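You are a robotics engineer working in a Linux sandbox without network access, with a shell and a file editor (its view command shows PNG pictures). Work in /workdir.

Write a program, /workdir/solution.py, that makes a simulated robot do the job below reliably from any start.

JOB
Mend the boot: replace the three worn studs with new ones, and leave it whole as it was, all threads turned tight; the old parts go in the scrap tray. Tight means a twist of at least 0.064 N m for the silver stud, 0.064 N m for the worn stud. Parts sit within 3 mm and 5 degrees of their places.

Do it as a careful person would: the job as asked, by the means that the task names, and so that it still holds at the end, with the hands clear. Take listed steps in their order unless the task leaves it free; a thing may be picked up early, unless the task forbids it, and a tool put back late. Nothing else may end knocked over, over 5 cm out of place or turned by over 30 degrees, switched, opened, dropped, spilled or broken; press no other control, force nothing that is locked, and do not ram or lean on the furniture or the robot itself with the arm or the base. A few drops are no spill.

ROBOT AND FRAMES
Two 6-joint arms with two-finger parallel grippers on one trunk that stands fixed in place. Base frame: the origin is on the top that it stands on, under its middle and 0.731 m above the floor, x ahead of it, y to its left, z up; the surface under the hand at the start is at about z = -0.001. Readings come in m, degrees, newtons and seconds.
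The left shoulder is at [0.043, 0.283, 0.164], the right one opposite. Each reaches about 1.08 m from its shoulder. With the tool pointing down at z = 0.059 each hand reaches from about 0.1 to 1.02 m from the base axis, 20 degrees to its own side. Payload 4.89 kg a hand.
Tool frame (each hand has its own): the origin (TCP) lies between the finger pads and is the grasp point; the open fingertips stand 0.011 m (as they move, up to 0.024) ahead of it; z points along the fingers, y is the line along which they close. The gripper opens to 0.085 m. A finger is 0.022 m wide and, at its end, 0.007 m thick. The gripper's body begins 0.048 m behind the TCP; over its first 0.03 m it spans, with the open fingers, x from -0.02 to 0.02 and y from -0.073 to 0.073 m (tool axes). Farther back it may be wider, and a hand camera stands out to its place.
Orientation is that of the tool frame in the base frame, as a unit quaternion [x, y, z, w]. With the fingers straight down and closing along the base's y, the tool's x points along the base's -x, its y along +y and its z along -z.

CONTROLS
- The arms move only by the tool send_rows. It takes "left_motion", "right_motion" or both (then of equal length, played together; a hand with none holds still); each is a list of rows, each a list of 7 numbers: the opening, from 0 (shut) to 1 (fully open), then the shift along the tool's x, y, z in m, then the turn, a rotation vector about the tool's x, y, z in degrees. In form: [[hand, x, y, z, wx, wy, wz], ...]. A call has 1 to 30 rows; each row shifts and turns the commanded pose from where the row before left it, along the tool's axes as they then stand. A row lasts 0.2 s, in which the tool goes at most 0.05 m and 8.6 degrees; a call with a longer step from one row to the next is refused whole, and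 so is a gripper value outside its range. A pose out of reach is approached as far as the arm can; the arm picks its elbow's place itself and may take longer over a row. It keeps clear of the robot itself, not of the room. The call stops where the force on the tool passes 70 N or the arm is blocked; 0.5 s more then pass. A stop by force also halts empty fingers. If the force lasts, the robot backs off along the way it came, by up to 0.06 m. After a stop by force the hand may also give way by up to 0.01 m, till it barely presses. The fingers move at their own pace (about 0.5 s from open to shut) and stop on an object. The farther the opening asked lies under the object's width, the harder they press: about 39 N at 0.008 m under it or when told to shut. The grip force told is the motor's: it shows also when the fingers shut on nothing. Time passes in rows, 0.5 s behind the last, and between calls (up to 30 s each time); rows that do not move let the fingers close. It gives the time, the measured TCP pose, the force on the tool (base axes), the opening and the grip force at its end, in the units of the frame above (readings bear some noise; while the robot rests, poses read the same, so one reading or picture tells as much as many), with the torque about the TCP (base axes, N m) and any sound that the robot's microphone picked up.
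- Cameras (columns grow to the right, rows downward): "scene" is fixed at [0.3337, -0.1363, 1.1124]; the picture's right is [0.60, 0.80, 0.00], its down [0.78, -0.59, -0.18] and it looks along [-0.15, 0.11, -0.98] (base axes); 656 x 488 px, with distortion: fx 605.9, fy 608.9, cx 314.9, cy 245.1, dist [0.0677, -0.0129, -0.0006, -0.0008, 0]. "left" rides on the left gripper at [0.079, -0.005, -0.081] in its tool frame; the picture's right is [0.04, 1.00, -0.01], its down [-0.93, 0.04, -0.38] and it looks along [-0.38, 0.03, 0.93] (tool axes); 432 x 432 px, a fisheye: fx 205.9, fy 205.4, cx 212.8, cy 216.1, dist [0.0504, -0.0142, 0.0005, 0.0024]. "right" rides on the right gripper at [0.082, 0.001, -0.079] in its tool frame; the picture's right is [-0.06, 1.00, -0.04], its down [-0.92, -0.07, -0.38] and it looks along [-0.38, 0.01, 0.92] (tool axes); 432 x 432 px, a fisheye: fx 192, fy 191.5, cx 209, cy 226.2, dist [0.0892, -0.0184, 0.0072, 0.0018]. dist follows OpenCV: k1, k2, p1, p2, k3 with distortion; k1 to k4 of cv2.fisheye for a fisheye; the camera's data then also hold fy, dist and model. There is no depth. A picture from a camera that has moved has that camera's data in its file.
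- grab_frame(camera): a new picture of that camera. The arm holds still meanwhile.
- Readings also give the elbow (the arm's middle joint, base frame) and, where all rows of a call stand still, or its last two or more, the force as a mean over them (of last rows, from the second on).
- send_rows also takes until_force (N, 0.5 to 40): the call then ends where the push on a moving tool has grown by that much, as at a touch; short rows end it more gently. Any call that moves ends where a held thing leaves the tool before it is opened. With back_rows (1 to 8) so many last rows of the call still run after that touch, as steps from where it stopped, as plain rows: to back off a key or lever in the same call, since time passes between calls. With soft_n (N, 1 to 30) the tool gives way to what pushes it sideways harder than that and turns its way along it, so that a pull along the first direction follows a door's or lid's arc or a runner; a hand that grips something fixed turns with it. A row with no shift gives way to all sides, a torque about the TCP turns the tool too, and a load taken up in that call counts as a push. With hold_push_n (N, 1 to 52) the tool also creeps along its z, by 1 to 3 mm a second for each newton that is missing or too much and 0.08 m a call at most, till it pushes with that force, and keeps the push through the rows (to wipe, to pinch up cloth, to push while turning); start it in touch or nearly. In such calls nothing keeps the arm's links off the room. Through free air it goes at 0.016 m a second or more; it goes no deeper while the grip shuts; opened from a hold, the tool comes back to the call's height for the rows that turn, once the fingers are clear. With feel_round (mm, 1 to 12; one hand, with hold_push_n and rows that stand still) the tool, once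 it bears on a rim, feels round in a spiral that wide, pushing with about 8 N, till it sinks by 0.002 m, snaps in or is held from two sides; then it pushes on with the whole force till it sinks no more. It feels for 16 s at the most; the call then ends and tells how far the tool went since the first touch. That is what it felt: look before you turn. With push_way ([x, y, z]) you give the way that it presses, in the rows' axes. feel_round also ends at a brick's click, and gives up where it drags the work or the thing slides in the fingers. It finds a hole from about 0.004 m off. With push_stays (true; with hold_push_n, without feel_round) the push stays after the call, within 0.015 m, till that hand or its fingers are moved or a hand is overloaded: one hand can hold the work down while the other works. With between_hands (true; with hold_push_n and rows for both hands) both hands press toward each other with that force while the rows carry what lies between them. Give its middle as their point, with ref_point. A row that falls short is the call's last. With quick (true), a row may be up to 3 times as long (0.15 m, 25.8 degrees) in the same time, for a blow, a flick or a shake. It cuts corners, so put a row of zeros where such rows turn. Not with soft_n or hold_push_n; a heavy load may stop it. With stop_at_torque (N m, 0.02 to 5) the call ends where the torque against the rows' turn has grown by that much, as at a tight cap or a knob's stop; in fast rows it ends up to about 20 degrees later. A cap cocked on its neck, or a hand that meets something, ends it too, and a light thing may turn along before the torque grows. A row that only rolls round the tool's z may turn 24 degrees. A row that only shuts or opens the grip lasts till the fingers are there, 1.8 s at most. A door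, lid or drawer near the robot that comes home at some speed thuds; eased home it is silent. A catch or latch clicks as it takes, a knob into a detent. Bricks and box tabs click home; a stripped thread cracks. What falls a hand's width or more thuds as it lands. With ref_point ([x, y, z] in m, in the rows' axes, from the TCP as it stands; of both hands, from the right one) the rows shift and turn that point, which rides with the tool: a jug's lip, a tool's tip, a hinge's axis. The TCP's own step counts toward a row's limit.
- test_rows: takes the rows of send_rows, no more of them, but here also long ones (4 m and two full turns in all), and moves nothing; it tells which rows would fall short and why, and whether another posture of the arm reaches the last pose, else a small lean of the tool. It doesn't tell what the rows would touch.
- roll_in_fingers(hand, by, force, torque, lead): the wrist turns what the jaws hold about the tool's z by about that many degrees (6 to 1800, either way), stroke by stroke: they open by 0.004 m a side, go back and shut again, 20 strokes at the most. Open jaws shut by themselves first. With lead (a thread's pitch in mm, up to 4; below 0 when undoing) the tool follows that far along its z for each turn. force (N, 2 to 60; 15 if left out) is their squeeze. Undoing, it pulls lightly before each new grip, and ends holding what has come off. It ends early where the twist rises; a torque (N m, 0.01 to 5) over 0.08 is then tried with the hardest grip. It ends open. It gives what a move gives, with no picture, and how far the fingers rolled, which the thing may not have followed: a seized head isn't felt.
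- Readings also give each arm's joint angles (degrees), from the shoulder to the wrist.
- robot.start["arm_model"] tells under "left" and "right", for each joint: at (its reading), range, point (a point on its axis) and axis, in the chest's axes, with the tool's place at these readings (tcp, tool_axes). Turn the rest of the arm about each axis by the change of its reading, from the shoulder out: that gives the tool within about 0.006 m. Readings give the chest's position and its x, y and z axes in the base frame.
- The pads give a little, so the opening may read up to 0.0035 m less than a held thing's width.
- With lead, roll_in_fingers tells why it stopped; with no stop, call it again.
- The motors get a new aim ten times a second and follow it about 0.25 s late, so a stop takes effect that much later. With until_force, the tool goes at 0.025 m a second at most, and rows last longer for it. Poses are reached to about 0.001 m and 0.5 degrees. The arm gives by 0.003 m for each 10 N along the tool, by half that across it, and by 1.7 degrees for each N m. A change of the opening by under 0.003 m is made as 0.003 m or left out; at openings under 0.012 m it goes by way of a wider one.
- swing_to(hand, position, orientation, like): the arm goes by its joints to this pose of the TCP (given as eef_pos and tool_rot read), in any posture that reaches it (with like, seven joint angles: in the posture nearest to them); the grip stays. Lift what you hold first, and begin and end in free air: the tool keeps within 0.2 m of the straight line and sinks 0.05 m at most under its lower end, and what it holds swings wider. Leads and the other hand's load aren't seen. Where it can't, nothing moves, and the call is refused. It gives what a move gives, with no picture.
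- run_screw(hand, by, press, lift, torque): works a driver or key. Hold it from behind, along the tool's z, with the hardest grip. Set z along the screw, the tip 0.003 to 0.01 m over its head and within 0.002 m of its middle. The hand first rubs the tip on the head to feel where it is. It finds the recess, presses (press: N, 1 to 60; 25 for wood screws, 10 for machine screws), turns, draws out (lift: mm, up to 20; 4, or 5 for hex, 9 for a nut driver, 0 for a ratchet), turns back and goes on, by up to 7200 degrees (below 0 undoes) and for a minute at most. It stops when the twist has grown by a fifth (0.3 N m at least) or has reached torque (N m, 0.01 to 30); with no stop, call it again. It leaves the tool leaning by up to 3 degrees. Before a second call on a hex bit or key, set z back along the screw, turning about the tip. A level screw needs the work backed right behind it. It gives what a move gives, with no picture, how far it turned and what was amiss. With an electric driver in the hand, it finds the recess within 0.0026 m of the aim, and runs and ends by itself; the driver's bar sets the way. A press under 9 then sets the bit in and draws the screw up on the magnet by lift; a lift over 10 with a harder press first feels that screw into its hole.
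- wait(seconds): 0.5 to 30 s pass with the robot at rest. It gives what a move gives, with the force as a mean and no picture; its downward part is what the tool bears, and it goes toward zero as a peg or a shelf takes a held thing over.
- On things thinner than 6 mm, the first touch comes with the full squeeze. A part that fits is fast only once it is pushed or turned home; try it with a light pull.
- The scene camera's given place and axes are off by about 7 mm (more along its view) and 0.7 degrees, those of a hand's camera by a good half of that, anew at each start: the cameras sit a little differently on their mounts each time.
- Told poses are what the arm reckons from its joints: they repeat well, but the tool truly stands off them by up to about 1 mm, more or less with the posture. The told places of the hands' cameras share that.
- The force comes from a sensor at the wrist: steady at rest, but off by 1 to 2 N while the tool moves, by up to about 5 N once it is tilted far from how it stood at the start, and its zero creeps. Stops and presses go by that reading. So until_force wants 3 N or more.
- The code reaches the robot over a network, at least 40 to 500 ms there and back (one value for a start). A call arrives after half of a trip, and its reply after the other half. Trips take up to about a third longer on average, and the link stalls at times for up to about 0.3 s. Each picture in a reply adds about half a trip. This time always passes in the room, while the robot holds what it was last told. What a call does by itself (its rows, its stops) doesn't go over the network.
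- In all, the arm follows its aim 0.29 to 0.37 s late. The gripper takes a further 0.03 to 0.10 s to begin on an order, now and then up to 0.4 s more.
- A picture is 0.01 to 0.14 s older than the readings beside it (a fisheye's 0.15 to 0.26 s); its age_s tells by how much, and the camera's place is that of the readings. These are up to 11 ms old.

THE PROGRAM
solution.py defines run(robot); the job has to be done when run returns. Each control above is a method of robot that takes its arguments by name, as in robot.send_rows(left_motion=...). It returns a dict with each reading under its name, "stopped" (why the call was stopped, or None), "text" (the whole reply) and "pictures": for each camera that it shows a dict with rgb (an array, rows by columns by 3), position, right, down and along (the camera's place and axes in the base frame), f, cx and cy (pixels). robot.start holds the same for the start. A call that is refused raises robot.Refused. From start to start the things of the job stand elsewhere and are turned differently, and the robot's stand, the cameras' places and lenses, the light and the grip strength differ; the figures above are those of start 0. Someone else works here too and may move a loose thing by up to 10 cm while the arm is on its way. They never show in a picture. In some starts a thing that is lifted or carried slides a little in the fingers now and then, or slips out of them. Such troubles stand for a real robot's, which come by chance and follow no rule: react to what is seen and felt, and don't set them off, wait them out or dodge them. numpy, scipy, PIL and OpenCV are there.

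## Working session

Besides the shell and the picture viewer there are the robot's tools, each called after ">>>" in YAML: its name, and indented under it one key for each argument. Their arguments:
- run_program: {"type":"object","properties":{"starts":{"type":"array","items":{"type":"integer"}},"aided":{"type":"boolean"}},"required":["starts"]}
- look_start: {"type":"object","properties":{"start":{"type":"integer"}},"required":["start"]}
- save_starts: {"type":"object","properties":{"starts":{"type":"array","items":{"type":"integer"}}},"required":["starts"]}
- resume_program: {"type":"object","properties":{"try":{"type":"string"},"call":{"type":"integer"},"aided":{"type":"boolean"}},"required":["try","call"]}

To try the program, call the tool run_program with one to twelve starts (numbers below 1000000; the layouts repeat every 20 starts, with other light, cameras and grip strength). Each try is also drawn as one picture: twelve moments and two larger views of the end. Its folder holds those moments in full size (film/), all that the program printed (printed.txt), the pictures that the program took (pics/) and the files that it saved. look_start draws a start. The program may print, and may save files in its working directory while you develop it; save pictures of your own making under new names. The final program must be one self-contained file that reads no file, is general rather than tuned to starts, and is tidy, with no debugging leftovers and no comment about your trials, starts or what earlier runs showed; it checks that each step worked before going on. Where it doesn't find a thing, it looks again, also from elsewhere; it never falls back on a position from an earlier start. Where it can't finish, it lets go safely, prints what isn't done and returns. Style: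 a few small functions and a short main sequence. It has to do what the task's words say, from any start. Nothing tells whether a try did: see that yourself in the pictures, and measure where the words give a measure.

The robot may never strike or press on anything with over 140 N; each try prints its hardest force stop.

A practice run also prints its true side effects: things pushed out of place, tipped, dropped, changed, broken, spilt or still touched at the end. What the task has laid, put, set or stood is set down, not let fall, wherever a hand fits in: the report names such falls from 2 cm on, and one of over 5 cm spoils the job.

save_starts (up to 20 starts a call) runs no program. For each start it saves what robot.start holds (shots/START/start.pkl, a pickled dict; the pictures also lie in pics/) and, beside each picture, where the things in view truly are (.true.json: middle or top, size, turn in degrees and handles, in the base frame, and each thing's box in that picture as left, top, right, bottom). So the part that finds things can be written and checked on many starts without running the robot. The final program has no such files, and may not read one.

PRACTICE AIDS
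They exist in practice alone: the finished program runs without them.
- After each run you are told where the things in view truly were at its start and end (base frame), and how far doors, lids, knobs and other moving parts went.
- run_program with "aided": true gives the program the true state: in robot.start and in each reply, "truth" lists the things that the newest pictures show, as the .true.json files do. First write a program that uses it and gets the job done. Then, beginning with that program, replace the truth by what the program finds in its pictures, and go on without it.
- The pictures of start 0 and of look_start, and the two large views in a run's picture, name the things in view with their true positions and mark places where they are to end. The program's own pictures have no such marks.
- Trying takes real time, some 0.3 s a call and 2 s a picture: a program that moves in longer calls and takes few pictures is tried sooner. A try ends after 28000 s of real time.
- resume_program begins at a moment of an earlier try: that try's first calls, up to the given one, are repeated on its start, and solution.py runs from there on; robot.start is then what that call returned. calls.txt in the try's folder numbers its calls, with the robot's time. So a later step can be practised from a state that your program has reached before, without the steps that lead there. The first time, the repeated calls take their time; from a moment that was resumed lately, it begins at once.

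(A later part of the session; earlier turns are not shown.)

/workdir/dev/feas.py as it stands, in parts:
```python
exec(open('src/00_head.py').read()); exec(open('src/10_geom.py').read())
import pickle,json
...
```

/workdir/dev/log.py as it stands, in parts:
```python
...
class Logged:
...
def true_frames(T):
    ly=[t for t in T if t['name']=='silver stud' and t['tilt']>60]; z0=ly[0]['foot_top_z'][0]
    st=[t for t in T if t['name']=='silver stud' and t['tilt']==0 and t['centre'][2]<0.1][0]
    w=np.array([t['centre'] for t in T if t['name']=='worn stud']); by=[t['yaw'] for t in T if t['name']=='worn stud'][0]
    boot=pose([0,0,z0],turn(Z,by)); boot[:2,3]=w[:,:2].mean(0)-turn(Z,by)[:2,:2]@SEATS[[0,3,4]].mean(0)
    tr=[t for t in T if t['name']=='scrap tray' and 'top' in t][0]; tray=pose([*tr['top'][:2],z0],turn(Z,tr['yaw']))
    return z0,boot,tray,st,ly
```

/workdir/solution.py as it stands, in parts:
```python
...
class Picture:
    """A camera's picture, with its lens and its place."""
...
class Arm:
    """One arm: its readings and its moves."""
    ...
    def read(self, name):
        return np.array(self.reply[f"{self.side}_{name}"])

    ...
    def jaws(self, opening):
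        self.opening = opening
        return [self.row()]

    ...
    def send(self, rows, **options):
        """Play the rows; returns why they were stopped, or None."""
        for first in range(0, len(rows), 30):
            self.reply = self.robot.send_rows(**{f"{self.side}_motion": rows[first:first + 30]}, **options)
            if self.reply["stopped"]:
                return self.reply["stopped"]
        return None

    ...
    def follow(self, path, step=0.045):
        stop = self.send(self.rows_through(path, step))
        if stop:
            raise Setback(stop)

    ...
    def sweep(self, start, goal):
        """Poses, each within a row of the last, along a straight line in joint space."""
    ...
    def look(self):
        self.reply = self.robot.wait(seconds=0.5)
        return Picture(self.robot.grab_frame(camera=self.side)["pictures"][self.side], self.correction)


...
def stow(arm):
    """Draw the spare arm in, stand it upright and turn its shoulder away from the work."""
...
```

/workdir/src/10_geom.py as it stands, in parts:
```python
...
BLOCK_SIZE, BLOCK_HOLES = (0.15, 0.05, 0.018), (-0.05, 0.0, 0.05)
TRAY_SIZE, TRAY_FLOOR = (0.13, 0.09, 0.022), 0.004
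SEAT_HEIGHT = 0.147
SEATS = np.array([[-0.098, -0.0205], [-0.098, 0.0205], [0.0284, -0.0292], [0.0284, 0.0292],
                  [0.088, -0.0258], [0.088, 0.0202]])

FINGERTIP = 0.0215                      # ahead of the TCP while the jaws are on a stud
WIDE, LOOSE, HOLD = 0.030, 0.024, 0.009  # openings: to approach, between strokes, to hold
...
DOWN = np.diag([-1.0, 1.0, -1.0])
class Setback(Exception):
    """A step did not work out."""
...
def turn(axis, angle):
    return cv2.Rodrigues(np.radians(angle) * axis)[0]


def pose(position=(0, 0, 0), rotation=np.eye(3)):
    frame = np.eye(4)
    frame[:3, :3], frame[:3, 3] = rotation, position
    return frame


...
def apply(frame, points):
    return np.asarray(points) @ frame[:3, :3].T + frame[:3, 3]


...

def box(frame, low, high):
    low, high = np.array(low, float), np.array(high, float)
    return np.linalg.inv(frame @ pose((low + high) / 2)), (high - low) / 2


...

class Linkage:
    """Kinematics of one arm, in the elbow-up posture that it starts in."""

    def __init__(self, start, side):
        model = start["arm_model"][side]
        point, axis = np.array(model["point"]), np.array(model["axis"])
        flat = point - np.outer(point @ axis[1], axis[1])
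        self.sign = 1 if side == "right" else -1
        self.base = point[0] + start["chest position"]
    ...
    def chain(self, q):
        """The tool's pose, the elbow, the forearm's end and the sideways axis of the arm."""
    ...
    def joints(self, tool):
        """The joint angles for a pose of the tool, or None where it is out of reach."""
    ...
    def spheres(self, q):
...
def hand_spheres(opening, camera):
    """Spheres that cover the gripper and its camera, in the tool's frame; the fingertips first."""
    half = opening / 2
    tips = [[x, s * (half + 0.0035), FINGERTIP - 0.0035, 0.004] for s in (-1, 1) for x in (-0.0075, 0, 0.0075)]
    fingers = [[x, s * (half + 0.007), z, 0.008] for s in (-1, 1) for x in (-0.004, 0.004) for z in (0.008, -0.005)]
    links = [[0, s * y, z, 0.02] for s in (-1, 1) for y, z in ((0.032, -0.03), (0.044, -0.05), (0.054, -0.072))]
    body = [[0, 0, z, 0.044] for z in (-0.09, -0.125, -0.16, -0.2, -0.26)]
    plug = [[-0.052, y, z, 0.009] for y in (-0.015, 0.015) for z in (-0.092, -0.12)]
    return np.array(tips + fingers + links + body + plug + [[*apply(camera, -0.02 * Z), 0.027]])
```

View /workdir/tmp/a.png

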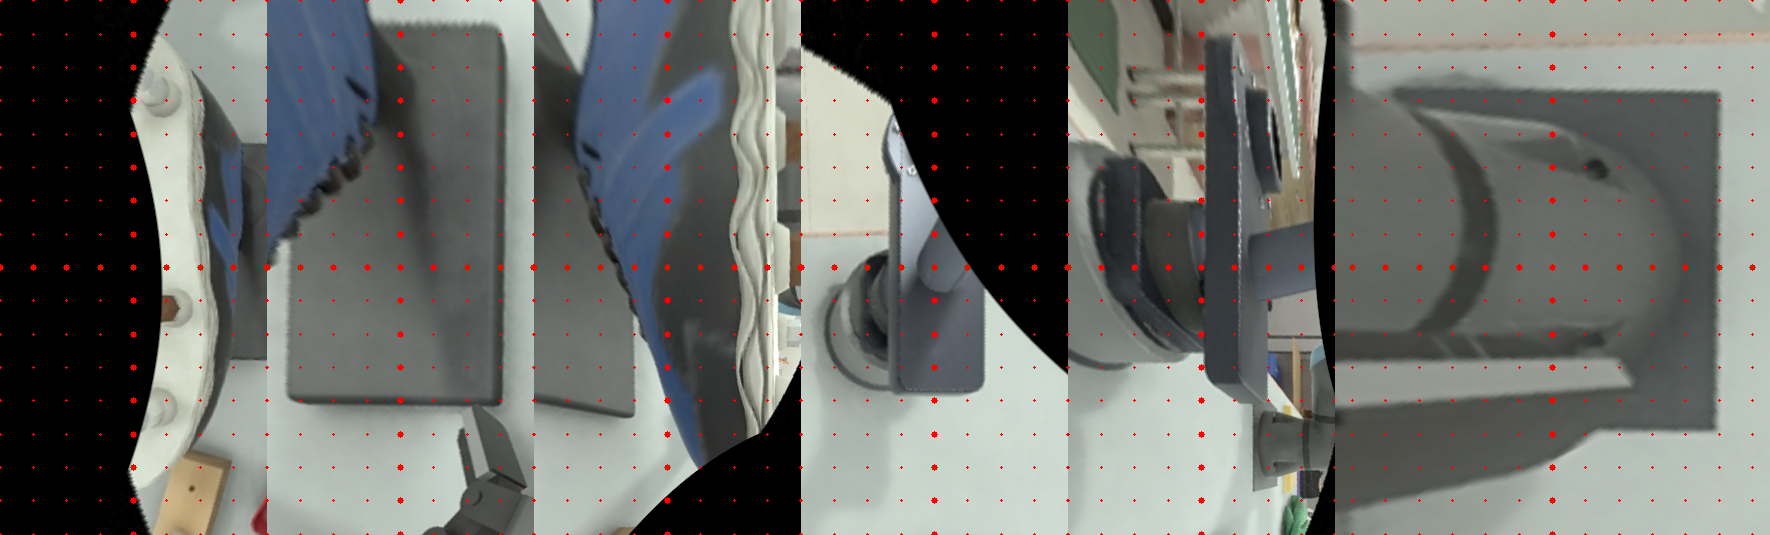

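```bash
cd /workdir; python3 - <<'EOF'
s=open('src/10_geom.py').read()
s=s.replace("FINGERTIP = 0.0215 ","FINGERTIP = 0.0237 ")
a=s.index("def box("); b=s.index("class Linkage")
s=s[:a]+'''def box(frame, low, high, rounding=0.0):
    low, high = np.array(low, float), np.array(high, float)
    return np.linalg.inv(frame @ pose((low + high) / 2)), (high - low) / 2, rounding


class Obstacles:
    """A set of boxes to keep away from."""

    def __init__(self, boxes):
        self.frames, self.halves, self.roundings = (np.array(part) for part in zip(*boxes))

    def distance(self, points):
        local = points @ self.frames[:, :3, :3].transpose(0, 2, 1) + self.frames[:, None, :3, 3]
        out = np.abs(local) - self.halves[:, None]
        distance = np.linalg.norm(np.maximum(out, 0), axis=2) + np.minimum(out.max(axis=2), 0)
        return (distance - self.roundings[:, None]).min(axis=0)


'''+s[b:]
s=s.replace("; the fingertips first","")
open('src/10_geom.py','w').write(s)
EOF
cat > src/50_plan.py <<'EOF'
class Bench:
    """What is known of the table and the things on it."""

    def __init__(self, spare):
        self.height = -0.005
        self.boot = self.tray = self.block = None
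        self.loose = []
        foot, base = pose(spare.linkage.base * [1, 1, 0]), pose()
        self.fixed = [box(pose(s[:3]), 0 * Z, 0 * Z, s[3]) for s in spare.linkage.spheres(spare.joints)[:9]] + [
            box(foot, 0 * Z, 0.17 * Z, 0.062), box(foot, -0.01 * Z, -0.01 * Z, 0.078),
            box(foot, (-0.1, -0.1, -0.02), (0.1, 0.1, 0)), box(spare.tool, -0.25 * Z, -0.08 * Z, 0.11),
            # the robot's mast: its foot, its bracket and its leaning pole
            box(base, (-0.015, 0, 0), (-0.015, 0, 0.04), 0.053),
            box(base, (-0.12, -0.026, 0.083), (0.076, 0.026, 0.114)),
            box(pose(0.11 * Z, turn(Y, -14)), 0 * Z, Z, 0.025),
            # the bounds of the work space: ahead, beside the spare arm and overhead
            box(base, (0.61, -1, 0), (1, 1, 1)), box(base, (-1, -1, 0), (1, -0.5, 1)),
            box(base, (0.35, -1, 0.76), (1, 1, 1))]

    def obstacles(self, without=None):
        """Everything in the way, leaving out a stud at the given point."""
        boxes = self.fixed + [box(pose(), (-1, -1, -1), (1, 1, self.height))]
        studs = [apply(stud, 0.006 * Z) for stud in self.loose]
        if self.boot is not None:
            sole = SEAT_HEIGHT - 0.007
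            boxes += [box(self.boot, (-0.142, -0.06, 0), (0.078, 0.06, 0.013)),
                      box(self.boot, (-0.125, -0.028, 0), (0, 0.028, sole - 0.01), 0.01),
                      box(self.boot, (0.005, -0.038, 0.07), (0.095, 0.036, sole - 0.01), 0.01),
                      box(self.boot, (0.09, -0.025, 0.1), (0.132, 0.02, sole - 0.01), 0.01)]
            studs += [self.seat(i) + 0.008 * Z for i in range(len(SEATS))]
        if self.block is not None:
            boxes += [box(self.block, np.multiply(BLOCK_SIZE, (-0.5, -0.5, 0)), np.multiply(BLOCK_SIZE, (0.5, 0.5, 1)))]
            studs += [self.hole(i) + 0.008 * Z for i in self.filled]
        if self.tray is not None:
            x, y, rim = np.multiply(TRAY_SIZE, (0.5, 0.5, 1)) - 0.002
            boxes += [box(self.tray, low, high, 0.002) for s in (-1, 1) for low, high in (
                ((s * x, -y, 0), (s * x, y, rim)), ((-x, s * y, 0), (x, s * y, rim)))]
        return Obstacles(boxes + [box(pose(p), 0 * Z, 0 * Z, 0.012) for p in studs
                                  if without is None or np.linalg.norm(p - without) > 0.015])

    def seat(self, index):
        return apply(self.boot, [*SEATS[index], SEAT_HEIGHT])

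    def hole(self, index):
        return apply(self.block, [BLOCK_HOLES[index], 0, BLOCK_SIZE[2]])


class Planner:
    """Finds poses and paths on which the arm and the hand keep clear of the obstacles."""

    def __init__(self, arm, obstacles):
        self.arm, self.obstacles = arm, obstacles
        self.hand = hand_spheres(arm.width, arm.camera)
        if arm.holding:
            self.hand = np.vstack([self.hand, [0, 0, FINGERTIP, 0.013]])

    def room(self, tool, q=None):
        """The least clearance in a pose; negative where it cannot be taken."""
        q = self.arm.linkage.joints(tool) if q is None else q
        if q is None or abs(q[4] - 90) > 65 or not -25 < q[3] < 165:
            return -1.0
        links = self.arm.linkage.spheres(q)
        distance = self.obstacles.distance(np.vstack([apply(tool, self.hand[:, :3]), links[:, :3]]))
        return (distance - np.concatenate([self.hand[:, 3], links[:, 3] + 0.005])).min()

    def exits(self, tool):
        """Poses in free air that can be reached from a pose by going up or backing off."""
        found, least = [], min(self.room(tool), 0.004) - 0.002
        for way in (Z, (Z - tool[:3, 2]) / 2, -tool[:3, 2]):
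            for i in range(31):
                here = pose(way * 0.01 * i) @ tool
                room = self.room(here)
                if room < least or (i and here[2, 3] > 0.36):
                    break
                if room > 0.015 and i % 3 == 0:
                    found.append(here)
            if found and found[-1][2, 3] > 0.22:
                break
        return sorted(found, key=lambda here: here[2, 3])

    def route(self, goal):
        """A clear path from where the tool is to a pose, or None."""
        linkage, outs, ins = self.arm.linkage, self.exits(self.arm.tool), self.exits(goal)
        for height in np.arange(0, 0.37, 0.04) if outs and ins else ():
            out, over = (next((p for p in poses if p[2, 3] >= height), poses[-1]) for poses in (outs, ins))
            start, end = linkage.joints(out), linkage.joints(over)
            count = int(np.abs((end - start) * [1, 1, 1, 0.5, 0.5, 0.2]).max()) + 2
            if all(self.room(linkage.chain(q)[0], q) > 0.014 for q in np.linspace(start, end, count)):
                return [out, out] + self.arm.sweep(start, end) + [over, goal]
        return None

    def ranked(self, options, least=0.003):
        """Of (cost, pose) pairs, the poses that can be taken: the roomiest and nearest first."""
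        scored = []
        for cost, tool in options:
            room = self.room(tool)
            if room > least:
                travel = np.abs(self.arm.linkage.joints(tool) - self.arm.joints).max()
                scored.append((cost + 0.008 / min(room, 0.02) + travel / 400, tool))
        return [tool for _, tool in sorted(scored, key=lambda pair: pair[0])]

    def go(self, options, least=0.003):
        """Move to the best of the poses that there is a path to, and return it."""
        for tool in self.ranked(options, least)[:12]:
            path = self.route(tool)
            if path:
                self.arm.follow(path)
                return tool
        raise Setback("no clear way for the arm")


def view(arm, bench, point, distance, slant=(0, 0)):
    """Take a picture of a point from about that far above it, or from as near as there is room."""
    planner, options = Planner(arm, bench.obstacles()), []
    for farther in (0, 0.03, 0.07, 0.12, 0.17):
        for aside in (0 * Z, 0.3 * X, -0.3 * X, 0.3 * Y, -0.3 * Y):
            eye = point + (distance + farther) * (Z + aside + [*slant, 0])
            if planner.obstacles.distance(np.linspace(point, eye, 20)[4:]).min() > 0.008:
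                cost = farther * 15 + np.linalg.norm(aside)
                axes = [turn(Z, yaw) @ DOWN for yaw in range(0, 360, 30)]
                options += [(cost, pose(eye - a @ arm.camera[:3, 3], a)) for a in axes]
    planner.go(options, 0.008)
    return arm.look()


EOF
sed -i 's/        self.loose = \[\]/        self.loose, self.filled = [], set(range(len(BLOCK_HOLES)))/' src/50_plan.py
cat > dev/e1.py <<'EOF'
def run(robot):
    robot=Logged(robot,False)
    z0,boot,tray,st,ly=true_frames(robot.truth)
    r=Arm(robot,'right'); a=Arm(robot,'left')
    D={'start':robot.start,'pics':[]}
    def keep(tag,p): D['pics'].append((tag,p.data,a.tool,robot.truth))
    stow(r); keep('scene',Picture(robot.grab_frame(camera='scene')['pictures']['scene']))
    b=Bench(r); b.height=z0; b.boot=boot; b.tray=tray; b.loose=[pose(t['centre']) for t in ly]
    a.send(a.jaws(WIDE))
    def V(tag,*args):
        t=time.process_time()
        try: keep(tag,view(a,b,*args)); print(tag,a.tool[:3,3],a.joints,round(time.process_time()-t,2))
        except Setback as e: print(tag,'SETBACK',e)
    V('over',np.array([0.25,-0.15,0]),0.38)
    V('over',np.array([*st['centre'][:2],0]),0.22)
    bl=[t for t in robot.truth if t['name']=='stud block'][0]; b.block=pose([*bl['centre'][:2],z0],turn(Z,bl['yaw']))
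    for t in ly:
        V('lying',np.array(t['centre']),0.13)
        V('lying',np.array(t['centre']),0.13,(0.4,-0.3))
    for yaw,h,dx in ((-150,0.08,0),(-105,0.13,0.0),(-60,0.08,0.0),(-15,0.13,0.0),(30,0.08,0),(-60,0.08,0.07)):
        try:
            Planner(a,b.obstacles()).go([(np.hypot(x,y)*20+z*20,pose(b.hole(1)+[dx+x,y,h+z],turn(Z,yaw)@DOWN)) for x in (0,0.03) for y in (-0.03,0,0.03) for z in (0,0.04)],0.008); keep('cal',a.look())
        except Setback as e: print('cal',yaw,e)
    V('over',np.array([0.38,-0.08,0]),0.28)
    V('boot',(b.seat(3)+b.seat(4))/2,0.15)
    V('boot',b.seat(0),0.15,(0,-0.3))
    V('over',np.array([0.14,0,0]),0.28)
    pickle.dump(D,open('data.pkl','wb'))
    print('real',time.time()-robot.t0)
EOF
cat src/*.py dev/log.py dev/e1.py > solution.py
```

```text
(no output)
```

>>> run_program:
  starts: [0,1,2,3]
  aided: true

```text
start 0: the program crashed; ended at 13 s after 7 calls; force stops 0; side effects: none; picture: runs/012_start0/film.png
truly, at the start (base frame, m): silver stud middle [0.16, -0.243, 0.006], turned -74.0 degrees; silver stud middle [0.302, 0.173, 0.152], turned -87.0 degrees; silver stud middle [0.258, 0.045, 0.152], turned -87.0 degrees; silver stud middle [0.248, -0.186, 0.023], turned -38.0 degrees; silver stud middle [0.154, -0.125, 0.006], turned -16.0 degrees; silver stud middle [0.31, -0.013, 0.152], turned -87.0 degrees; worn stud middle [0.261, 0.171, 0.152], turned -87.0 degrees; worn stud middle [0.316, 0.047, 0.152], turned -87.0 degrees; worn stud middle [0.264, -0.015, 0.152], turned -87.0 degrees; scrap tray top [0.386, -0.136, 0.003], turned -119.0 degrees; rugby boot middle [0.286, 0.074, 0.072], turned -87.0 degrees
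truly, at the end (base frame, m): silver stud middle [0.16, -0.243, 0.006], turned -74.0 degrees; silver stud middle [0.302, 0.173, 0.152], turned -87.0 degrees; silver stud middle [0.258, 0.045, 0.152], turned -87.0 degrees; silver stud middle [0.248, -0.186, 0.023], turned -38.0 degrees; silver stud middle [0.154, -0.125, 0.006], turned -16.0 degrees; silver stud middle [0.31, -0.013, 0.152], turned -87.0 degrees; worn stud middle [0.261, 0.171, 0.152], turned -87.0 degrees; worn stud middle [0.316, 0.047, 0.152], turned -87.0 degrees; worn stud middle [0.264, -0.015, 0.152], turned -87.0 degrees; scrap tray top [0.386, -0.136, 0.003], turned -119.0 degrees; rugby boot middle [0.286, 0.074, 0.072], turned -87.0 degrees
over SETBACK no clear way for the arm
over SETBACK no clear way for the arm
Traceback (most recent call last):
  File "solution.py", line 485, in run
    bl=[t for t in robot.truth if t['name']=='stud block'][0]; b.block=pose([*bl['centre'][:2],z0],turn(Z,bl['yaw']))
       ~~~~~~~~~~~~~~~~~~~~~~~~~~~~~~~~~~~~~~~~~~~~~~~~~~~^^^
IndexError: list index out of range

start 1: the program ran to its end; ended at 82 s after 55 calls; force stops 0; side effects: none; picture: runs/012_start1/film.png
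truly, at the start (base frame, m): silver stud middle [0.133, -0.222, -0.001], turned 175.0 degrees; silver stud middle [0.284, 0.101, 0.145], turned -91.0 degrees; silver stud middle [0.232, -0.024, 0.145], turned -91.0 degrees; silver stud middle [0.213, -0.246, 0.016], turned 114.0 degrees; silver stud middle [0.176, -0.339, -0.001], turned -174.0 degrees; silver stud middle [0.28, -0.085, 0.145], turned -91.0 degrees; worn stud middle [0.243, 0.102, 0.145], turned -91.0 degrees; worn stud middle [0.29, -0.025, 0.145], turned -91.0 degrees; worn stud middle [0.234, -0.084, 0.145], turned -91.0 degrees; scrap tray top [0.321, -0.255, -0.004], turned -88.0 degrees; rugby boot middle [0.261, 0.003, 0.065], turned -91.0 degrees
truly, at the end (base frame, m): silver stud middle [0.133, -0.222, -0.001], turned 175.0 degrees; silver stud middle [0.284, 0.101, 0.145], turned -91.0 degrees; silver stud middle [0.232, -0.024, 0.145], turned -91.0 degrees; silver stud middle [0.213, -0.246, 0.016], turned 114.0 degrees; silver stud middle [0.176, -0.339, -0.001], turned -174.0 degrees; silver stud middle [0.28, -0.085, 0.145], turned -91.0 degrees; worn stud middle [0.243, 0.102, 0.145], turned -91.0 degrees; worn stud middle [0.29, -0.025, 0.145], turned -91.0 degrees; worn stud middle [0.234, -0.084, 0.145], turned -91.0 degrees; scrap tray top [0.321, -0.255, -0.004], turned -88.0 degrees; rugby boot middle [0.261, 0.003, 0.065], turned -91.0 degrees; stud block middle [0.213, -0.246, 0.001], turned -103.0 degrees; scrap tray middle [0.321, -0.255, 0.003], turned -88.0 degrees
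over [ 0.3287 -0.1471  0.3005] [52.3 16.7 77.5 94.2 90.  52.3] 0.16
over [ 0.2911 -0.2442  0.1411] [ 59.8  31.9  79.3 111.2  90.   59.8] 0.18
lying [ 0.1358 -0.2999  0.05  ] [ 73.4  40.   80.2 120.1  90.1 -16.3] 0.2
lying [ 0.2262 -0.3277  0.0497] [ 67.3  45.1  71.  116.2  89.8   7. ] 0.19
lying [ 0.2172 -0.4056  0.0496] [ 70.1  56.3  49.8 105.9  90.2   9.8] 0.2
lying [ 0.2972 -0.4146  0.0503] [ 65.3  61.3  39.8 101.1  90.2  35.5] 0.15
over [ 0.4217 -0.1462  0.2004] [ 46.   25.3  80.2 105.3  90.1 -14. ] 0.19
boot [ 0.3038 -0.1218  0.2097] [ 52.6  14.4  94.1 108.7  89.7  -7.4] 0.19
boot [ 0.2836 -0.0092  0.21  ] [ 46.5  -0.3 110.8 110.5  90.2 -13.5] 0.19
over [ 0.1816 -0.0664  0.2016] [ 60.4   2.5 109.3 111.9  89.9   0.4] 0.18
real 54.848854541778564

start 2: the program ran to its end; ended at 79 s after 55 calls; force stops 0; side effects: none; picture: runs/012_start2/film.png
truly, at the start (base frame, m): silver stud middle [0.137, -0.179, 0.006], turned 25.0 degrees; silver stud middle [0.272, 0.164, 0.152], turned -91.0 degrees; silver stud middle [0.221, 0.038, 0.152], turned -91.0 degrees; silver stud middle [0.196, -0.208, 0.023], turned -155.0 degrees; silver stud middle [0.257, -0.276, 0.006], turned 9.0 degrees; silver stud middle [0.27, -0.022, 0.152], turned -91.0 degrees; worn stud middle [0.231, 0.164, 0.152], turned -91.0 degrees; worn stud middle [0.279, 0.037, 0.152], turned -91.0 degrees; worn stud middle [0.224, -0.022, 0.152], turned -91.0 degrees; scrap tray top [0.302, -0.155, 0.003], turned -85.0 degrees; rugby boot middle [0.251, 0.066, 0.072], turned -91.0 degrees
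truly, at the end (base frame, m): silver stud middle [0.137, -0.179, 0.006], turned 25.0 degrees; silver stud middle [0.272, 0.164, 0.152], turned -91.0 degrees; silver stud middle [0.221, 0.038, 0.152], turned -91.0 degrees; silver stud middle [0.196, -0.208, 0.023], turned -155.0 degrees; silver stud middle [0.257, -0.276, 0.006], turned 9.0 degrees; silver stud middle [0.27, -0.022, 0.152], turned -91.0 degrees; worn stud middle [0.231, 0.164, 0.152], turned -91.0 degrees; worn stud middle [0.279, 0.037, 0.152], turned -91.0 degrees; worn stud middle [0.224, -0.022, 0.152], turned -91.0 degrees; scrap tray top [0.302, -0.155, 0.003], turned -85.0 degrees; rugby boot middle [0.251, 0.066, 0.072], turned -91.0 degrees; stud block middle [0.196, -0.208, 0.008], turned -90.0 degrees; scrap tray middle [0.302, -0.155, 0.01], turned -85.0 degrees
over [ 0.3282 -0.1442  0.3015] [52.2 16.3 77.9 94.3 90.  52.2] 0.16
over [ 0.2744 -0.2019  0.1418] [ 59.2  26.1  88.3 114.5  90.   59.2] 0.17
lying [ 0.1428 -0.2575  0.0572] [ 71.7  34.6  88.6 123.1  90.1 -18.3] 0.22
lying [ 0.1945 -0.2963  0.0574] [ 68.8  40.1  78.9 118.9  90.1 -21.2] 0.19
lying [ 0.2626 -0.3543  0.0583] [ 65.7  49.4  61.7 111.2  90.  -24.3] 0.19
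lying [ 0.315  -0.3935  0.0567] [ 63.6  58.   45.2 103.2  90.  -26.4] 0.16
over [ 0.4233 -0.1451  0.2014] [ 45.7  25.1  80.6 105.9  89.9 -14.4] 0.19
boot [ 0.2957 -0.0577  0.2177] [ 49.2   6.1 102.7 108.6  90.1 -10.8] 0.2
boot [0.2753 0.0542 0.2176] [ 41.1  -9.4 117.7 108.4  90.  -18.9] 0.19
over [ 0.1838 -0.0647  0.2019] [ 60.2   2.4 109.2 111.6  90.    0.1] 0.18
real 55.18992328643799

start 3: the program ran to its end; ended at 78 s after 55 calls; force stops 0; side effects: none; picture: runs/012_start3/film.png
truly, at the start (base frame, m): silver stud middle [0.095, -0.067, 0.004], turned 41.0 degrees; silver stud middle [0.272, 0.125, 0.149], turned -97.0 degrees; silver stud middle [0.208, 0.006, 0.149], turned -97.0 degrees; silver stud middle [0.186, -0.256, 0.02], turned 23.0 degrees; silver stud middle [0.139, -0.206, 0.004], turned -168.0 degrees; silver stud middle [0.249, -0.059, 0.149], turned -97.0 degrees; worn stud middle [0.231, 0.13, 0.149], turned -97.0 degrees; worn stud middle [0.265, -0.001, 0.149], turned -97.0 degrees; worn stud middle [0.204, -0.054, 0.149], turned -97.0 degrees; scrap tray top [0.345, -0.199, 0.0], turned -91.0 degrees; rugby boot middle [0.24, 0.031, 0.07], turned -97.0 degrees
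truly, at the end (base frame, m): silver stud middle [0.095, -0.067, 0.004], turned 41.0 degrees; silver stud middle [0.272, 0.125, 0.149], turned -97.0 degrees; silver stud middle [0.208, 0.006, 0.149], turned -97.0 degrees; silver stud middle [0.186, -0.256, 0.02], turned 23.0 degrees; silver stud middle [0.139, -0.206, 0.004], turned -168.0 degrees; silver stud middle [0.249, -0.059, 0.149], turned -97.0 degrees; worn stud middle [0.231, 0.13, 0.149], turned -97.0 degrees; worn stud middle [0.265, -0.001, 0.149], turned -97.0 degrees; worn stud middle [0.204, -0.054, 0.149], turned -97.0 degrees; scrap tray top [0.345, -0.199, 0.0], turned -91.0 degrees; rugby boot middle [0.24, 0.031, 0.07], turned -97.0 degrees; stud block middle [0.186, -0.256, 0.005], turned -102.0 degrees; scrap tray middle [0.345, -0.199, 0.007], turned -91.0 degrees
over [ 0.3266 -0.1473  0.3021] [52.5 16.6 77.4 94.  90.1 52.5] 0.14
over [ 0.2635 -0.2534  0.1416] [ 62.2  31.9  79.2 111.1  90.1  62.3] 0.19
lying [ 0.0964 -0.1442  0.0564] [ 72.6  21.6 110.2 131.8  89.9 -17.4] 0.19
lying [ 0.1498 -0.1821  0.0563] [ 68.8  26.4 102.6 129.1  89.9 -21.2] 0.15
lying [ 0.1023 -0.2732  0.0553] [ 75.5  36.3  85.8 121.6  90.2 -45. ] 0.2
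lying [ 0.1258 -0.2857  0.0564] [ 73.7  37.6  83.5 121.3  89.8 -76.1] 0.19
over [ 0.4212 -0.1466  0.2026] [ 46.1  25.3  80.  105.1  90.2 -14.2] 0.19
boot [ 0.2745 -0.0924  0.2157] [ 53.3   9.3  99.3 108.3  89.9  -6.6] 0.2
boot [0.2727 0.0197 0.2144] [ 44.8  -5.1 114.7 109.8  90.  -15.6] 0.19
over [ 0.1425 -0.0765  0.2023] [ 65.2   2.7 108.9 111.8  90.2 -24.7] 0.18
real 55.214508295059204
```

```bash
cd /workdir; ls runs/012*
```

```text
runs/012_start0:
calls.txt
film
film.png
pics
printed.txt
solution.py

runs/012_start1:
calls.txt
data.pkl
film
film.png
pics
printed.txt
solution.py

runs/012_start2:
calls.txt
data.pkl
film
film.png
pics
printed.txt
solution.py

runs/012_start3:
calls.txt
data.pkl
film
film.png
pics
printed.txt
solution.py
```

```bash
cd /workdir; sed -i 's/    a.send(a.jaws(WIDE))/    a.jaws(WIDE); a.follow([pose([0.4,a.tool[1,3],0.35],DOWN)])/' dev/e1.py
cat >> dev/log.py <<'EOF'
def tofile():
    import sys
    sys.stdout=open('log.txt','w',buffering=1)
EOF
sed -i 's/    robot=Logged(robot,False)/    robot=Logged(robot,False); tofile()/' dev/e1.py; cp dev/e1.py dev/collect.py
cat src/*.py dev/log.py dev/e1.py > solution.py
```

```text
(no output)
```

>>> run_program:
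  starts: [0,4,5,6,7,8,9,10,11,12,13,14]
  aided: true

```text
start 0: the program ran to its end; ended at 81 s after 55 calls; force stops 0; side effects: none; picture: runs/013_start0/film.png
truly, at the start (base frame, m): silver stud middle [0.16, -0.243, 0.006], turned -74.0 degrees; silver stud middle [0.302, 0.173, 0.152], turned -87.0 degrees; silver stud middle [0.258, 0.045, 0.152], turned -87.0 degrees; silver stud middle [0.248, -0.186, 0.023], turned -38.0 degrees; silver stud middle [0.154, -0.125, 0.006], turned -16.0 degrees; silver stud middle [0.31, -0.013, 0.152], turned -87.0 degrees; worn stud middle [0.261, 0.171, 0.152], turned -87.0 degrees; worn stud middle [0.316, 0.047, 0.152], turned -87.0 degrees; worn stud middle [0.264, -0.015, 0.152], turned -87.0 degrees; scrap tray top [0.386, -0.136, 0.003], turned -119.0 degrees; rugby boot middle [0.286, 0.074, 0.072], turned -87.0 degrees
truly, at the end (base frame, m): silver stud middle [0.16, -0.243, 0.006], turned -74.0 degrees; silver stud middle [0.302, 0.173, 0.152], turned -87.0 degrees; silver stud middle [0.258, 0.045, 0.152], turned -87.0 degrees; silver stud middle [0.248, -0.186, 0.023], turned -38.0 degrees; silver stud middle [0.154, -0.125, 0.006], turned -16.0 degrees; silver stud middle [0.31, -0.013, 0.152], turned -87.0 degrees; worn stud middle [0.261, 0.171, 0.152], turned -87.0 degrees; worn stud middle [0.316, 0.047, 0.152], turned -87.0 degrees; worn stud middle [0.264, -0.015, 0.152], turned -87.0 degrees; scrap tray top [0.386, -0.136, 0.003], turned -119.0 degrees; stud block middle [0.248, -0.186, 0.008], turned -102.0 degrees; rugby boot middle [0.286, 0.074, 0.072], turned -87.0 degrees; scrap tray middle [0.386, -0.136, 0.01], turned -119.0 degrees

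start 4: the program ran to its end; ended at 82 s after 55 calls; force stops 0; side effects: none; picture: runs/013_start4/film.png
truly, at the start (base frame, m): silver stud middle [0.165, -0.347, 0.002], turned -100.0 degrees; silver stud middle [0.312, 0.076, 0.147], turned -94.0 degrees; silver stud middle [0.254, -0.047, 0.147], turned -94.0 degrees; silver stud middle [0.271, -0.275, 0.018], turned -6.0 degrees; silver stud middle [0.192, -0.195, 0.002], turned 56.0 degrees; silver stud middle [0.299, -0.11, 0.147], turned -94.0 degrees; worn stud middle [0.271, 0.079, 0.147], turned -94.0 degrees; worn stud middle [0.312, -0.05, 0.147], turned -94.0 degrees; worn stud middle [0.253, -0.107, 0.147], turned -94.0 degrees; scrap tray top [0.398, -0.283, -0.002], turned -93.0 degrees; rugby boot middle [0.285, -0.02, 0.067], turned -94.0 degrees
truly, at the end (base frame, m): silver stud middle [0.165, -0.347, 0.002], turned -100.0 degrees; silver stud middle [0.312, 0.076, 0.147], turned -94.0 degrees; silver stud middle [0.254, -0.047, 0.147], turned -94.0 degrees; silver stud middle [0.271, -0.275, 0.018], turned -6.0 degrees; silver stud middle [0.192, -0.195, 0.002], turned 56.0 degrees; silver stud middle [0.299, -0.11, 0.147], turned -94.0 degrees; worn stud middle [0.271, 0.079, 0.147], turned -94.0 degrees; worn stud middle [0.312, -0.05, 0.147], turned -94.0 degrees; worn stud middle [0.253, -0.107, 0.147], turned -94.0 degrees; scrap tray top [0.398, -0.283, -0.002], turned -93.0 degrees; rugby boot middle [0.285, -0.02, 0.067], turned -94.0 degrees; stud block middle [0.271, -0.275, 0.003], turned -75.0 degrees; scrap tray middle [0.398, -0.283, 0.005], turned -93.0 degrees

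start 5: the program ran to its end; ended at 99 s after 55 calls; force stops 0; side effects: none; picture: runs/013_start5/film.png
truly, at the start (base frame, m): silver stud middle [0.18, -0.328, 0.002], turned -105.0 degrees; silver stud middle [0.297, 0.167, 0.148], turned -95.0 degrees; silver stud middle [0.237, 0.046, 0.148], turned -95.0 degrees; silver stud middle [0.223, -0.176, 0.018], turned 60.0 degrees; silver stud middle [0.164, -0.291, 0.002], turned -49.0 degrees; silver stud middle [0.281, -0.018, 0.148], turned -95.0 degrees; worn stud middle [0.257, 0.171, 0.148], turned -95.0 degrees; worn stud middle [0.295, 0.041, 0.148], turned -95.0 degrees; worn stud middle [0.235, -0.014, 0.148], turned -95.0 degrees; scrap tray top [0.34, -0.178, -0.002], turned -89.0 degrees; rugby boot middle [0.269, 0.072, 0.068], turned -95.0 degrees; scrap tray middle [0.34, -0.178, 0.005], turned -89.0 degrees
truly, at the end (base frame, m): silver stud middle [0.18, -0.328, 0.002], turned -105.0 degrees; silver stud middle [0.297, 0.167, 0.148], turned -95.0 degrees; silver stud middle [0.237, 0.046, 0.148], turned -95.0 degrees; silver stud middle [0.223, -0.176, 0.018], turned 60.0 degrees; silver stud middle [0.164, -0.291, 0.002], turned -49.0 degrees; silver stud middle [0.281, -0.018, 0.148], turned -95.0 degrees; worn stud middle [0.257, 0.171, 0.148], turned -95.0 degrees; worn stud middle [0.295, 0.041, 0.148], turned -95.0 degrees; worn stud middle [0.235, -0.014, 0.148], turned -95.0 degrees; scrap tray top [0.34, -0.178, -0.002], turned -89.0 degrees; rugby boot middle [0.269, 0.072, 0.068], turned -95.0 degrees; stud block middle [0.223, -0.176, 0.003], turned -98.0 degrees; scrap tray middle [0.34, -0.178, 0.005], turned -89.0 degrees

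start 6: the program ran to its end; ended at 77 s after 55 calls; force stops 0; side effects: none; picture: runs/013_start6/film.png
truly, at the start (base frame, m): silver stud middle [0.119, -0.007, 0.006], turned -16.0 degrees; silver stud middle [0.283, 0.17, 0.151], turned -95.0 degrees; silver stud middle [0.224, 0.049, 0.151], turned -95.0 degrees; silver stud middle [0.187, -0.181, 0.022], turned -10.0 degrees; silver stud middle [0.123, -0.243, 0.006], turned 151.0 degrees; silver stud middle [0.268, -0.015, 0.151], turned -95.0 degrees; worn stud middle [0.243, 0.174, 0.151], turned -95.0 degrees; worn stud middle [0.282, 0.044, 0.151], turned -95.0 degrees; worn stud middle [0.222, -0.011, 0.151], turned -95.0 degrees; scrap tray top [0.314, -0.206, 0.002], turned -84.0 degrees; rugby boot middle [0.255, 0.074, 0.072], turned -95.0 degrees; scrap tray middle [0.314, -0.206, 0.009], turned -84.0 degrees
truly, at the end (base frame, m): silver stud middle [0.119, -0.007, 0.006], turned -16.0 degrees; silver stud middle [0.224, 0.049, 0.151], turned -95.0 degrees; silver stud middle [0.187, -0.181, 0.022], turned -10.0 degrees; silver stud middle [0.123, -0.243, 0.006], turned 151.0 degrees; silver stud middle [0.268, -0.015, 0.151], turned -95.0 degrees; worn stud middle [0.243, 0.174, 0.151], turned -95.0 degrees; worn stud middle [0.282, 0.044, 0.151], turned -95.0 degrees; worn stud middle [0.222, -0.011, 0.151], turned -95.0 degrees; scrap tray top [0.314, -0.206, 0.002], turned -84.0 degrees; stud block middle [0.187, -0.181, 0.007], turned -106.0 degrees; rugby boot middle [0.255, 0.074, 0.072], turned -95.0 degrees; scrap tray middle [0.314, -0.206, 0.009], turned -84.0 degrees

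start 7: the program ran to its end; ended at 85 s after 55 calls; force stops 0; side effects: none; picture: runs/013_start7/film.png
truly, at the start (base frame, m): silver stud middle [0.157, 0.053, 0.0], turned -57.0 degrees; silver stud middle [0.29, 0.188, 0.146], turned -91.0 degrees; silver stud middle [0.237, 0.064, 0.146], turned -91.0 degrees; silver stud middle [0.229, -0.172, 0.017], turned -28.0 degrees; silver stud middle [0.154, -0.283, 0.0], turned -160.0 degrees; silver stud middle [0.285, 0.003, 0.146], turned -91.0 degrees; worn stud middle [0.249, 0.189, 0.146], turned -91.0 degrees; worn stud middle [0.295, 0.062, 0.146], turned -91.0 degrees; worn stud middle [0.239, 0.004, 0.146], turned -91.0 degrees; scrap tray top [0.354, -0.152, -0.003], turned -69.0 degrees; scrap tray middle [0.354, -0.152, 0.004], turned -69.0 degrees; rugby boot middle [0.267, 0.091, 0.066], turned -91.0 degrees; stud block middle [0.229, -0.172, 0.002], turned -77.0 degrees
truly, at the end (base frame, m): silver stud middle [0.157, 0.053, 0.0], turned -57.0 degrees; silver stud middle [0.29, 0.188, 0.146], turned -91.0 degrees; silver stud middle [0.237, 0.064, 0.146], turned -91.0 degrees; silver stud middle [0.229, -0.172, 0.017], turned -28.0 degrees; silver stud middle [0.154, -0.283, 0.0], turned -160.0 degrees; silver stud middle [0.285, 0.003, 0.146], turned -91.0 degrees; worn stud middle [0.249, 0.189, 0.146], turned -91.0 degrees; worn stud middle [0.295, 0.062, 0.146], turned -91.0 degrees; worn stud middle [0.239, 0.004, 0.146], turned -91.0 degrees; scrap tray top [0.354, -0.152, -0.003], turned -69.0 degrees; rugby boot middle [0.267, 0.091, 0.066], turned -91.0 degrees; stud block middle [0.229, -0.172, 0.002], turned -77.0 degrees; scrap tray middle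 [0.354, -0.152, 0.004], turned -69.0 degrees

start 8: the program ran to its end; ended at 85 s after 55 calls; force stops 0; side effects: none; picture: runs/013_start8/film.png
truly, at the start (base frame, m): silver stud middle [0.127, -0.061, 0.005], turned 106.0 degrees; silver stud middle [0.257, 0.145, 0.151], turned -88.0 degrees; silver stud middle [0.211, 0.017, 0.151], turned -88.0 degrees; silver stud middle [0.202, -0.2, 0.022], turned -109.0 degrees; silver stud middle [0.184, -0.296, 0.005], turned 34.0 degrees; silver stud middle [0.262, -0.041, 0.151], turned -88.0 degrees; worn stud middle [0.216, 0.144, 0.151], turned -88.0 degrees; worn stud middle [0.269, 0.019, 0.151], turned -88.0 degrees; worn stud middle [0.216, -0.042, 0.151], turned -88.0 degrees; scrap tray top [0.313, -0.222, 0.002], turned -83.0 degrees; rugby boot middle [0.239, 0.046, 0.071], turned -88.0 degrees; scrap tray middle [0.313, -0.222, 0.009], turned -83.0 degrees
truly, at the end (base frame, m): silver stud middle [0.127, -0.061, 0.005], turned 106.0 degrees; silver stud middle [0.257, 0.145, 0.151], turned -88.0 degrees; silver stud middle [0.211, 0.017, 0.151], turned -88.0 degrees; silver stud middle [0.202, -0.2, 0.022], turned -109.0 degrees; silver stud middle [0.184, -0.296, 0.005], turned 34.0 degrees; silver stud middle [0.262, -0.041, 0.151], turned -88.0 degrees; worn stud middle [0.216, 0.144, 0.151], turned -88.0 degrees; worn stud middle [0.269, 0.019, 0.151], turned -88.0 degrees; worn stud middle [0.216, -0.042, 0.151], turned -88.0 degrees; scrap tray top [0.313, -0.222, 0.002], turned -83.0 degrees; rugby boot middle [0.239, 0.046, 0.071], turned -88.0 degrees; stud block middle [0.202, -0.2, 0.007], turned -94.0 degrees; scrap tray middle [0.313, -0.222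, 0.009], turned -83.0 degrees

start 9: the program ran to its end; ended at 88 s after 55 calls; force stops 0; side effects: none; picture: runs/013_start9/film.png
truly, at the start (base frame, m): silver stud middle [0.229, -0.339, 0.007], turned 83.0 degrees; silver stud middle [0.35, 0.138, 0.153], turned -93.0 degrees; silver stud middle [0.293, 0.015, 0.153], turned -93.0 degrees; silver stud middle [0.261, -0.217, 0.023], turned -85.0 degrees; silver stud middle [0.183, -0.177, 0.007], turned -147.0 degrees; silver stud middle [0.339, -0.048, 0.153], turned -93.0 degrees; worn stud middle [0.309, 0.141, 0.153], turned -93.0 degrees; worn stud middle [0.351, 0.012, 0.153], turned -93.0 degrees; worn stud middle [0.293, -0.045, 0.153], turned -93.0 degrees; scrap tray top [0.364, -0.271, 0.003], turned -98.0 degrees; scrap tray middle [0.364, -0.271, 0.01], turned -98.0 degrees; rugby boot middle [0.324, 0.042, 0.073], turned -93.0 degrees; stud block middle [0.261, -0.217, 0.008], turned -101.0 degrees
truly, at the end (base frame, m): silver stud middle [0.229, -0.339, 0.007], turned 83.0 degrees; silver stud middle [0.35, 0.138, 0.153], turned -93.0 degrees; silver stud middle [0.293, 0.015, 0.153], turned -93.0 degrees; silver stud middle [0.261, -0.217, 0.023], turned -85.0 degrees; silver stud middle [0.183, -0.177, 0.007], turned -147.0 degrees; silver stud middle [0.339, -0.048, 0.153], turned -93.0 degrees; worn stud middle [0.309, 0.141, 0.153], turned -93.0 degrees; worn stud middle [0.351, 0.012, 0.153], turned -93.0 degrees; worn stud middle [0.293, -0.045, 0.153], turned -93.0 degrees; scrap tray top [0.364, -0.271, 0.003], turned -98.0 degrees; rugby boot middle [0.324, 0.042, 0.073], turned -93.0 degrees; stud block middle [0.261, -0.217, 0.008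], turned -101.0 degrees; scrap tray middle [0.364, -0.271, 0.01], turned -98.0 degrees

start 10: the program crashed; ended at 5 s after 3 calls; force stops 0; side effects: none; picture: runs/013_start10/film.png
truly, at the start (base frame, m): silver stud middle [0.085, -0.153, 0.005], turned -149.0 degrees; silver stud middle [0.203, 0.116, 0.151], turned -86.0 degrees; silver stud middle [0.163, -0.013, 0.151], turned -86.0 degrees; silver stud middle [0.141, -0.26, 0.021], turned 48.0 degrees; silver stud middle [0.084, -0.113, 0.005], turned 71.0 degrees; silver stud middle [0.216, -0.069, 0.151], turned -86.0 degrees; worn stud middle [0.162, 0.113, 0.151], turned -86.0 degrees; worn stud middle [0.221, -0.009, 0.151], turned -86.0 degrees; worn stud middle [0.17, -0.073, 0.151], turned -86.0 degrees; scrap tray top [0.272, -0.252, 0.001], turned -85.0 degrees; scrap tray middle [0.272, -0.252, 0.008], turned -85.0 degrees
truly, at the end (base frame, m): silver stud middle [0.085, -0.153, 0.005], turned -149.0 degrees; silver stud middle [0.203, 0.116, 0.151], turned -86.0 degrees; silver stud middle [0.163, -0.013, 0.151], turned -86.0 degrees; silver stud middle [0.141, -0.26, 0.021], turned 48.0 degrees; silver stud middle [0.084, -0.113, 0.005], turned 71.0 degrees; silver stud middle [0.216, -0.069, 0.151], turned -86.0 degrees; worn stud middle [0.162, 0.113, 0.151], turned -86.0 degrees; worn stud middle [0.221, -0.009, 0.151], turned -86.0 degrees; worn stud middle [0.17, -0.073, 0.151], turned -86.0 degrees; scrap tray top [0.272, -0.252, 0.001], turned -85.0 degrees
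Traceback (most recent call last):
  File "solution.py", line 479, in run
    stow(r); keep('scene',Picture(robot.grab_frame(camera='scene')['pictures']['scene']))
    ~~~~^^^
  File "solution.py", line 315, in stow
    arm.follow(arm.sweep(arm.joints, np.array(q, float)))
    ~~~~~~~~~~^^^^^^^^^^^^^^^^^^^^^^^^^^^^^^^^^^^^^^^^^^^
  File "solution.py", line 278, in follow
    raise Setback(stop)
<run_path>.Setback: stopped in row 4 (right hand): the arm was blocked (hand on something outside); the commanded pose is now the measured one

start 11: the program ran to its end; ended at 82 s after 55 calls; force stops 0; side effects: none; picture: runs/013_start11/film.png
truly, at the start (base frame, m): silver stud middle [0.181, -0.111, 0.001], turned 33.0 degrees; silver stud middle [0.299, 0.175, 0.147], turned -99.0 degrees; silver stud middle [0.23, 0.059, 0.147], turned -99.0 degrees; silver stud middle [0.217, -0.151, 0.017], turned -38.0 degrees; silver stud middle [0.136, -0.231, 0.001], turned -40.0 degrees; silver stud middle [0.269, -0.008, 0.147], turned -99.0 degrees; worn stud middle [0.259, 0.182, 0.147], turned -99.0 degrees; worn stud middle [0.287, 0.05, 0.147], turned -99.0 degrees; worn stud middle [0.223, -0.001, 0.147], turned -99.0 degrees; scrap tray top [0.312, -0.221, -0.003], turned -94.0 degrees; scrap tray middle [0.312, -0.221, 0.004], turned -94.0 degrees; rugby boot middle [0.263, 0.082, 0.067], turned -99.0 degrees
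truly, at the end (base frame, m): silver stud middle [0.181, -0.111, 0.001], turned 33.0 degrees; silver stud middle [0.299, 0.175, 0.147], turned -99.0 degrees; silver stud middle [0.23, 0.059, 0.147], turned -99.0 degrees; silver stud middle [0.217, -0.151, 0.017], turned -38.0 degrees; silver stud middle [0.136, -0.231, 0.001], turned -40.0 degrees; silver stud middle [0.269, -0.008, 0.147], turned -99.0 degrees; worn stud middle [0.259, 0.182, 0.147], turned -99.0 degrees; worn stud middle [0.287, 0.05, 0.147], turned -99.0 degrees; worn stud middle [0.223, -0.001, 0.147], turned -99.0 degrees; scrap tray top [0.312, -0.221, -0.003], turned -94.0 degrees; stud block middle [0.217, -0.151, 0.002], turned -99.0 degrees; rugby boot middle [0.263, 0.082, 0.067], turned -99.0 degrees; scrap tray middle [0.312, -0.221, 0.004], turned -94.0 degrees

start 12: the program ran to its end; ended at 84 s after 55 calls; force stops 0; side effects: none; picture: runs/013_start12/film.png
truly, at the start (base frame, m): silver stud middle [0.141, -0.17, 0.002], turned 123.0 degrees; silver stud middle [0.288, 0.176, 0.148], turned -93.0 degrees; silver stud middle [0.232, 0.053, 0.148], turned -93.0 degrees; silver stud middle [0.19, -0.178, 0.018], turned 87.0 degrees; silver stud middle [0.225, -0.193, 0.002], turned -109.0 degrees; silver stud middle [0.278, -0.01, 0.148], turned -93.0 degrees; worn stud middle [0.247, 0.178, 0.148], turned -93.0 degrees; worn stud middle [0.29, 0.05, 0.148], turned -93.0 degrees; worn stud middle [0.232, -0.007, 0.148], turned -93.0 degrees; scrap tray top [0.331, -0.2, -0.002], turned -105.0 degrees; rugby boot middle [0.262, 0.079, 0.068], turned -93.0 degrees
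truly, at the end (base frame, m): silver stud middle [0.141, -0.17, 0.002], turned 123.0 degrees; silver stud middle [0.232, 0.053, 0.148], turned -93.0 degrees; silver stud middle [0.225, -0.193, 0.002], turned -109.0 degrees; silver stud middle [0.278, -0.01, 0.148], turned -93.0 degrees; worn stud middle [0.29, 0.05, 0.148], turned -93.0 degrees; worn stud middle [0.232, -0.007, 0.148], turned -93.0 degrees; scrap tray top [0.331, -0.2, -0.002], turned -105.0 degrees; stud block middle [0.19, -0.178, 0.003], turned -94.0 degrees; rugby boot middle [0.262, 0.079, 0.068], turned -93.0 degrees; scrap tray middle [0.331, -0.2, 0.005], turned -105.0 degrees

start 13: the program ran to its end; ended at 88 s after 55 calls; force stops 0; side effects: none; picture: runs/013_start13/film.png
truly, at the start (base frame, m): silver stud middle [0.157, 0.048, 0.002], turned -126.0 degrees; silver stud middle [0.33, 0.146, 0.147], turned -96.0 degrees; silver stud middle [0.268, 0.025, 0.147], turned -96.0 degrees; silver stud middle [0.207, -0.185, 0.018], turned -161.0 degrees; silver stud middle [0.123, -0.226, 0.002], turned 65.0 degrees; silver stud middle [0.311, -0.039, 0.147], turned -96.0 degrees; worn stud middle [0.289, 0.15, 0.147], turned -96.0 degrees; worn stud middle [0.326, 0.019, 0.147], turned -96.0 degrees; worn stud middle [0.265, -0.035, 0.147], turned -96.0 degrees; scrap tray top [0.314, -0.206, -0.002], turned -109.0 degrees; rugby boot middle [0.3, 0.05, 0.068], turned -96.0 degrees
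truly, at the end (base frame, m): silver stud middle [0.157, 0.048, 0.002], turned -126.0 degrees; silver stud middle [0.33, 0.146, 0.147], turned -96.0 degrees; silver stud middle [0.268, 0.025, 0.147], turned -96.0 degrees; silver stud middle [0.207, -0.185, 0.018], turned -161.0 degrees; silver stud middle [0.123, -0.226, 0.002], turned 65.0 degrees; silver stud middle [0.311, -0.039, 0.147], turned -96.0 degrees; worn stud middle [0.289, 0.15, 0.147], turned -96.0 degrees; worn stud middle [0.326, 0.019, 0.147], turned -96.0 degrees; worn stud middle [0.265, -0.035, 0.147], turned -96.0 degrees; scrap tray top [0.314, -0.206, -0.002], turned -109.0 degrees; stud block middle [0.207, -0.185, 0.003], turned -98.0 degrees; rugby boot middle [0.3, 0.05, 0.068], turned -96.0 degrees; scrap tray middle [0.314, -0.206, 0.005], turned -109.0 degrees

start 14: the program ran to its end; ended at 113 s after 55 calls; force stops 0; side effects: none; picture: runs/013_start14/film.png
truly, at the start (base frame, m): silver stud middle [0.38, 0.001, -0.002], turned -61.0 degrees; silver stud middle [0.269, 0.229, 0.143], turned -81.0 degrees; silver stud middle [0.24, 0.096, 0.143], turned -81.0 degrees; silver stud middle [0.218, -0.186, 0.014], turned 173.0 degrees; silver stud middle [0.132, 0.046, -0.002], turned 42.0 degrees; silver stud middle [0.297, 0.045, 0.143], turned -81.0 degrees; worn stud middle [0.229, 0.222, 0.143], turned -81.0 degrees; worn stud middle [0.297, 0.105, 0.143], turned -81.0 degrees; worn stud middle [0.252, 0.038, 0.143], turned -81.0 degrees; scrap tray top [0.341, -0.16, -0.006], turned -116.0 degrees; scrap tray middle [0.341, -0.16, 0.001], turned -116.0 degrees; rugby boot middle [0.264, 0.129, 0.064], turned -81.0 degrees
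truly, at the end (base frame, m): silver stud middle [0.269, 0.229, 0.143], turned -81.0 degrees; silver stud middle [0.24, 0.096, 0.143], turned -81.0 degrees; silver stud middle [0.218, -0.186, 0.014], turned 173.0 degrees; silver stud middle [0.132, 0.046, -0.002], turned 42.0 degrees; silver stud middle [0.297, 0.045, 0.143], turned -81.0 degrees; worn stud middle [0.229, 0.222, 0.143], turned -81.0 degrees; worn stud middle [0.297, 0.105, 0.143], turned -81.0 degrees; worn stud middle [0.252, 0.038, 0.143], turned -81.0 degrees; scrap tray top [0.341, -0.16, -0.006], turned -116.0 degrees; rugby boot middle [0.264, 0.129, 0.064], turned -81.0 degrees; stud block middle [0.218, -0.186, -0.001], turned -78.0 degrees; scrap tray middle [0.341, -0.16, 0.001], turned -116.0 degrees
```

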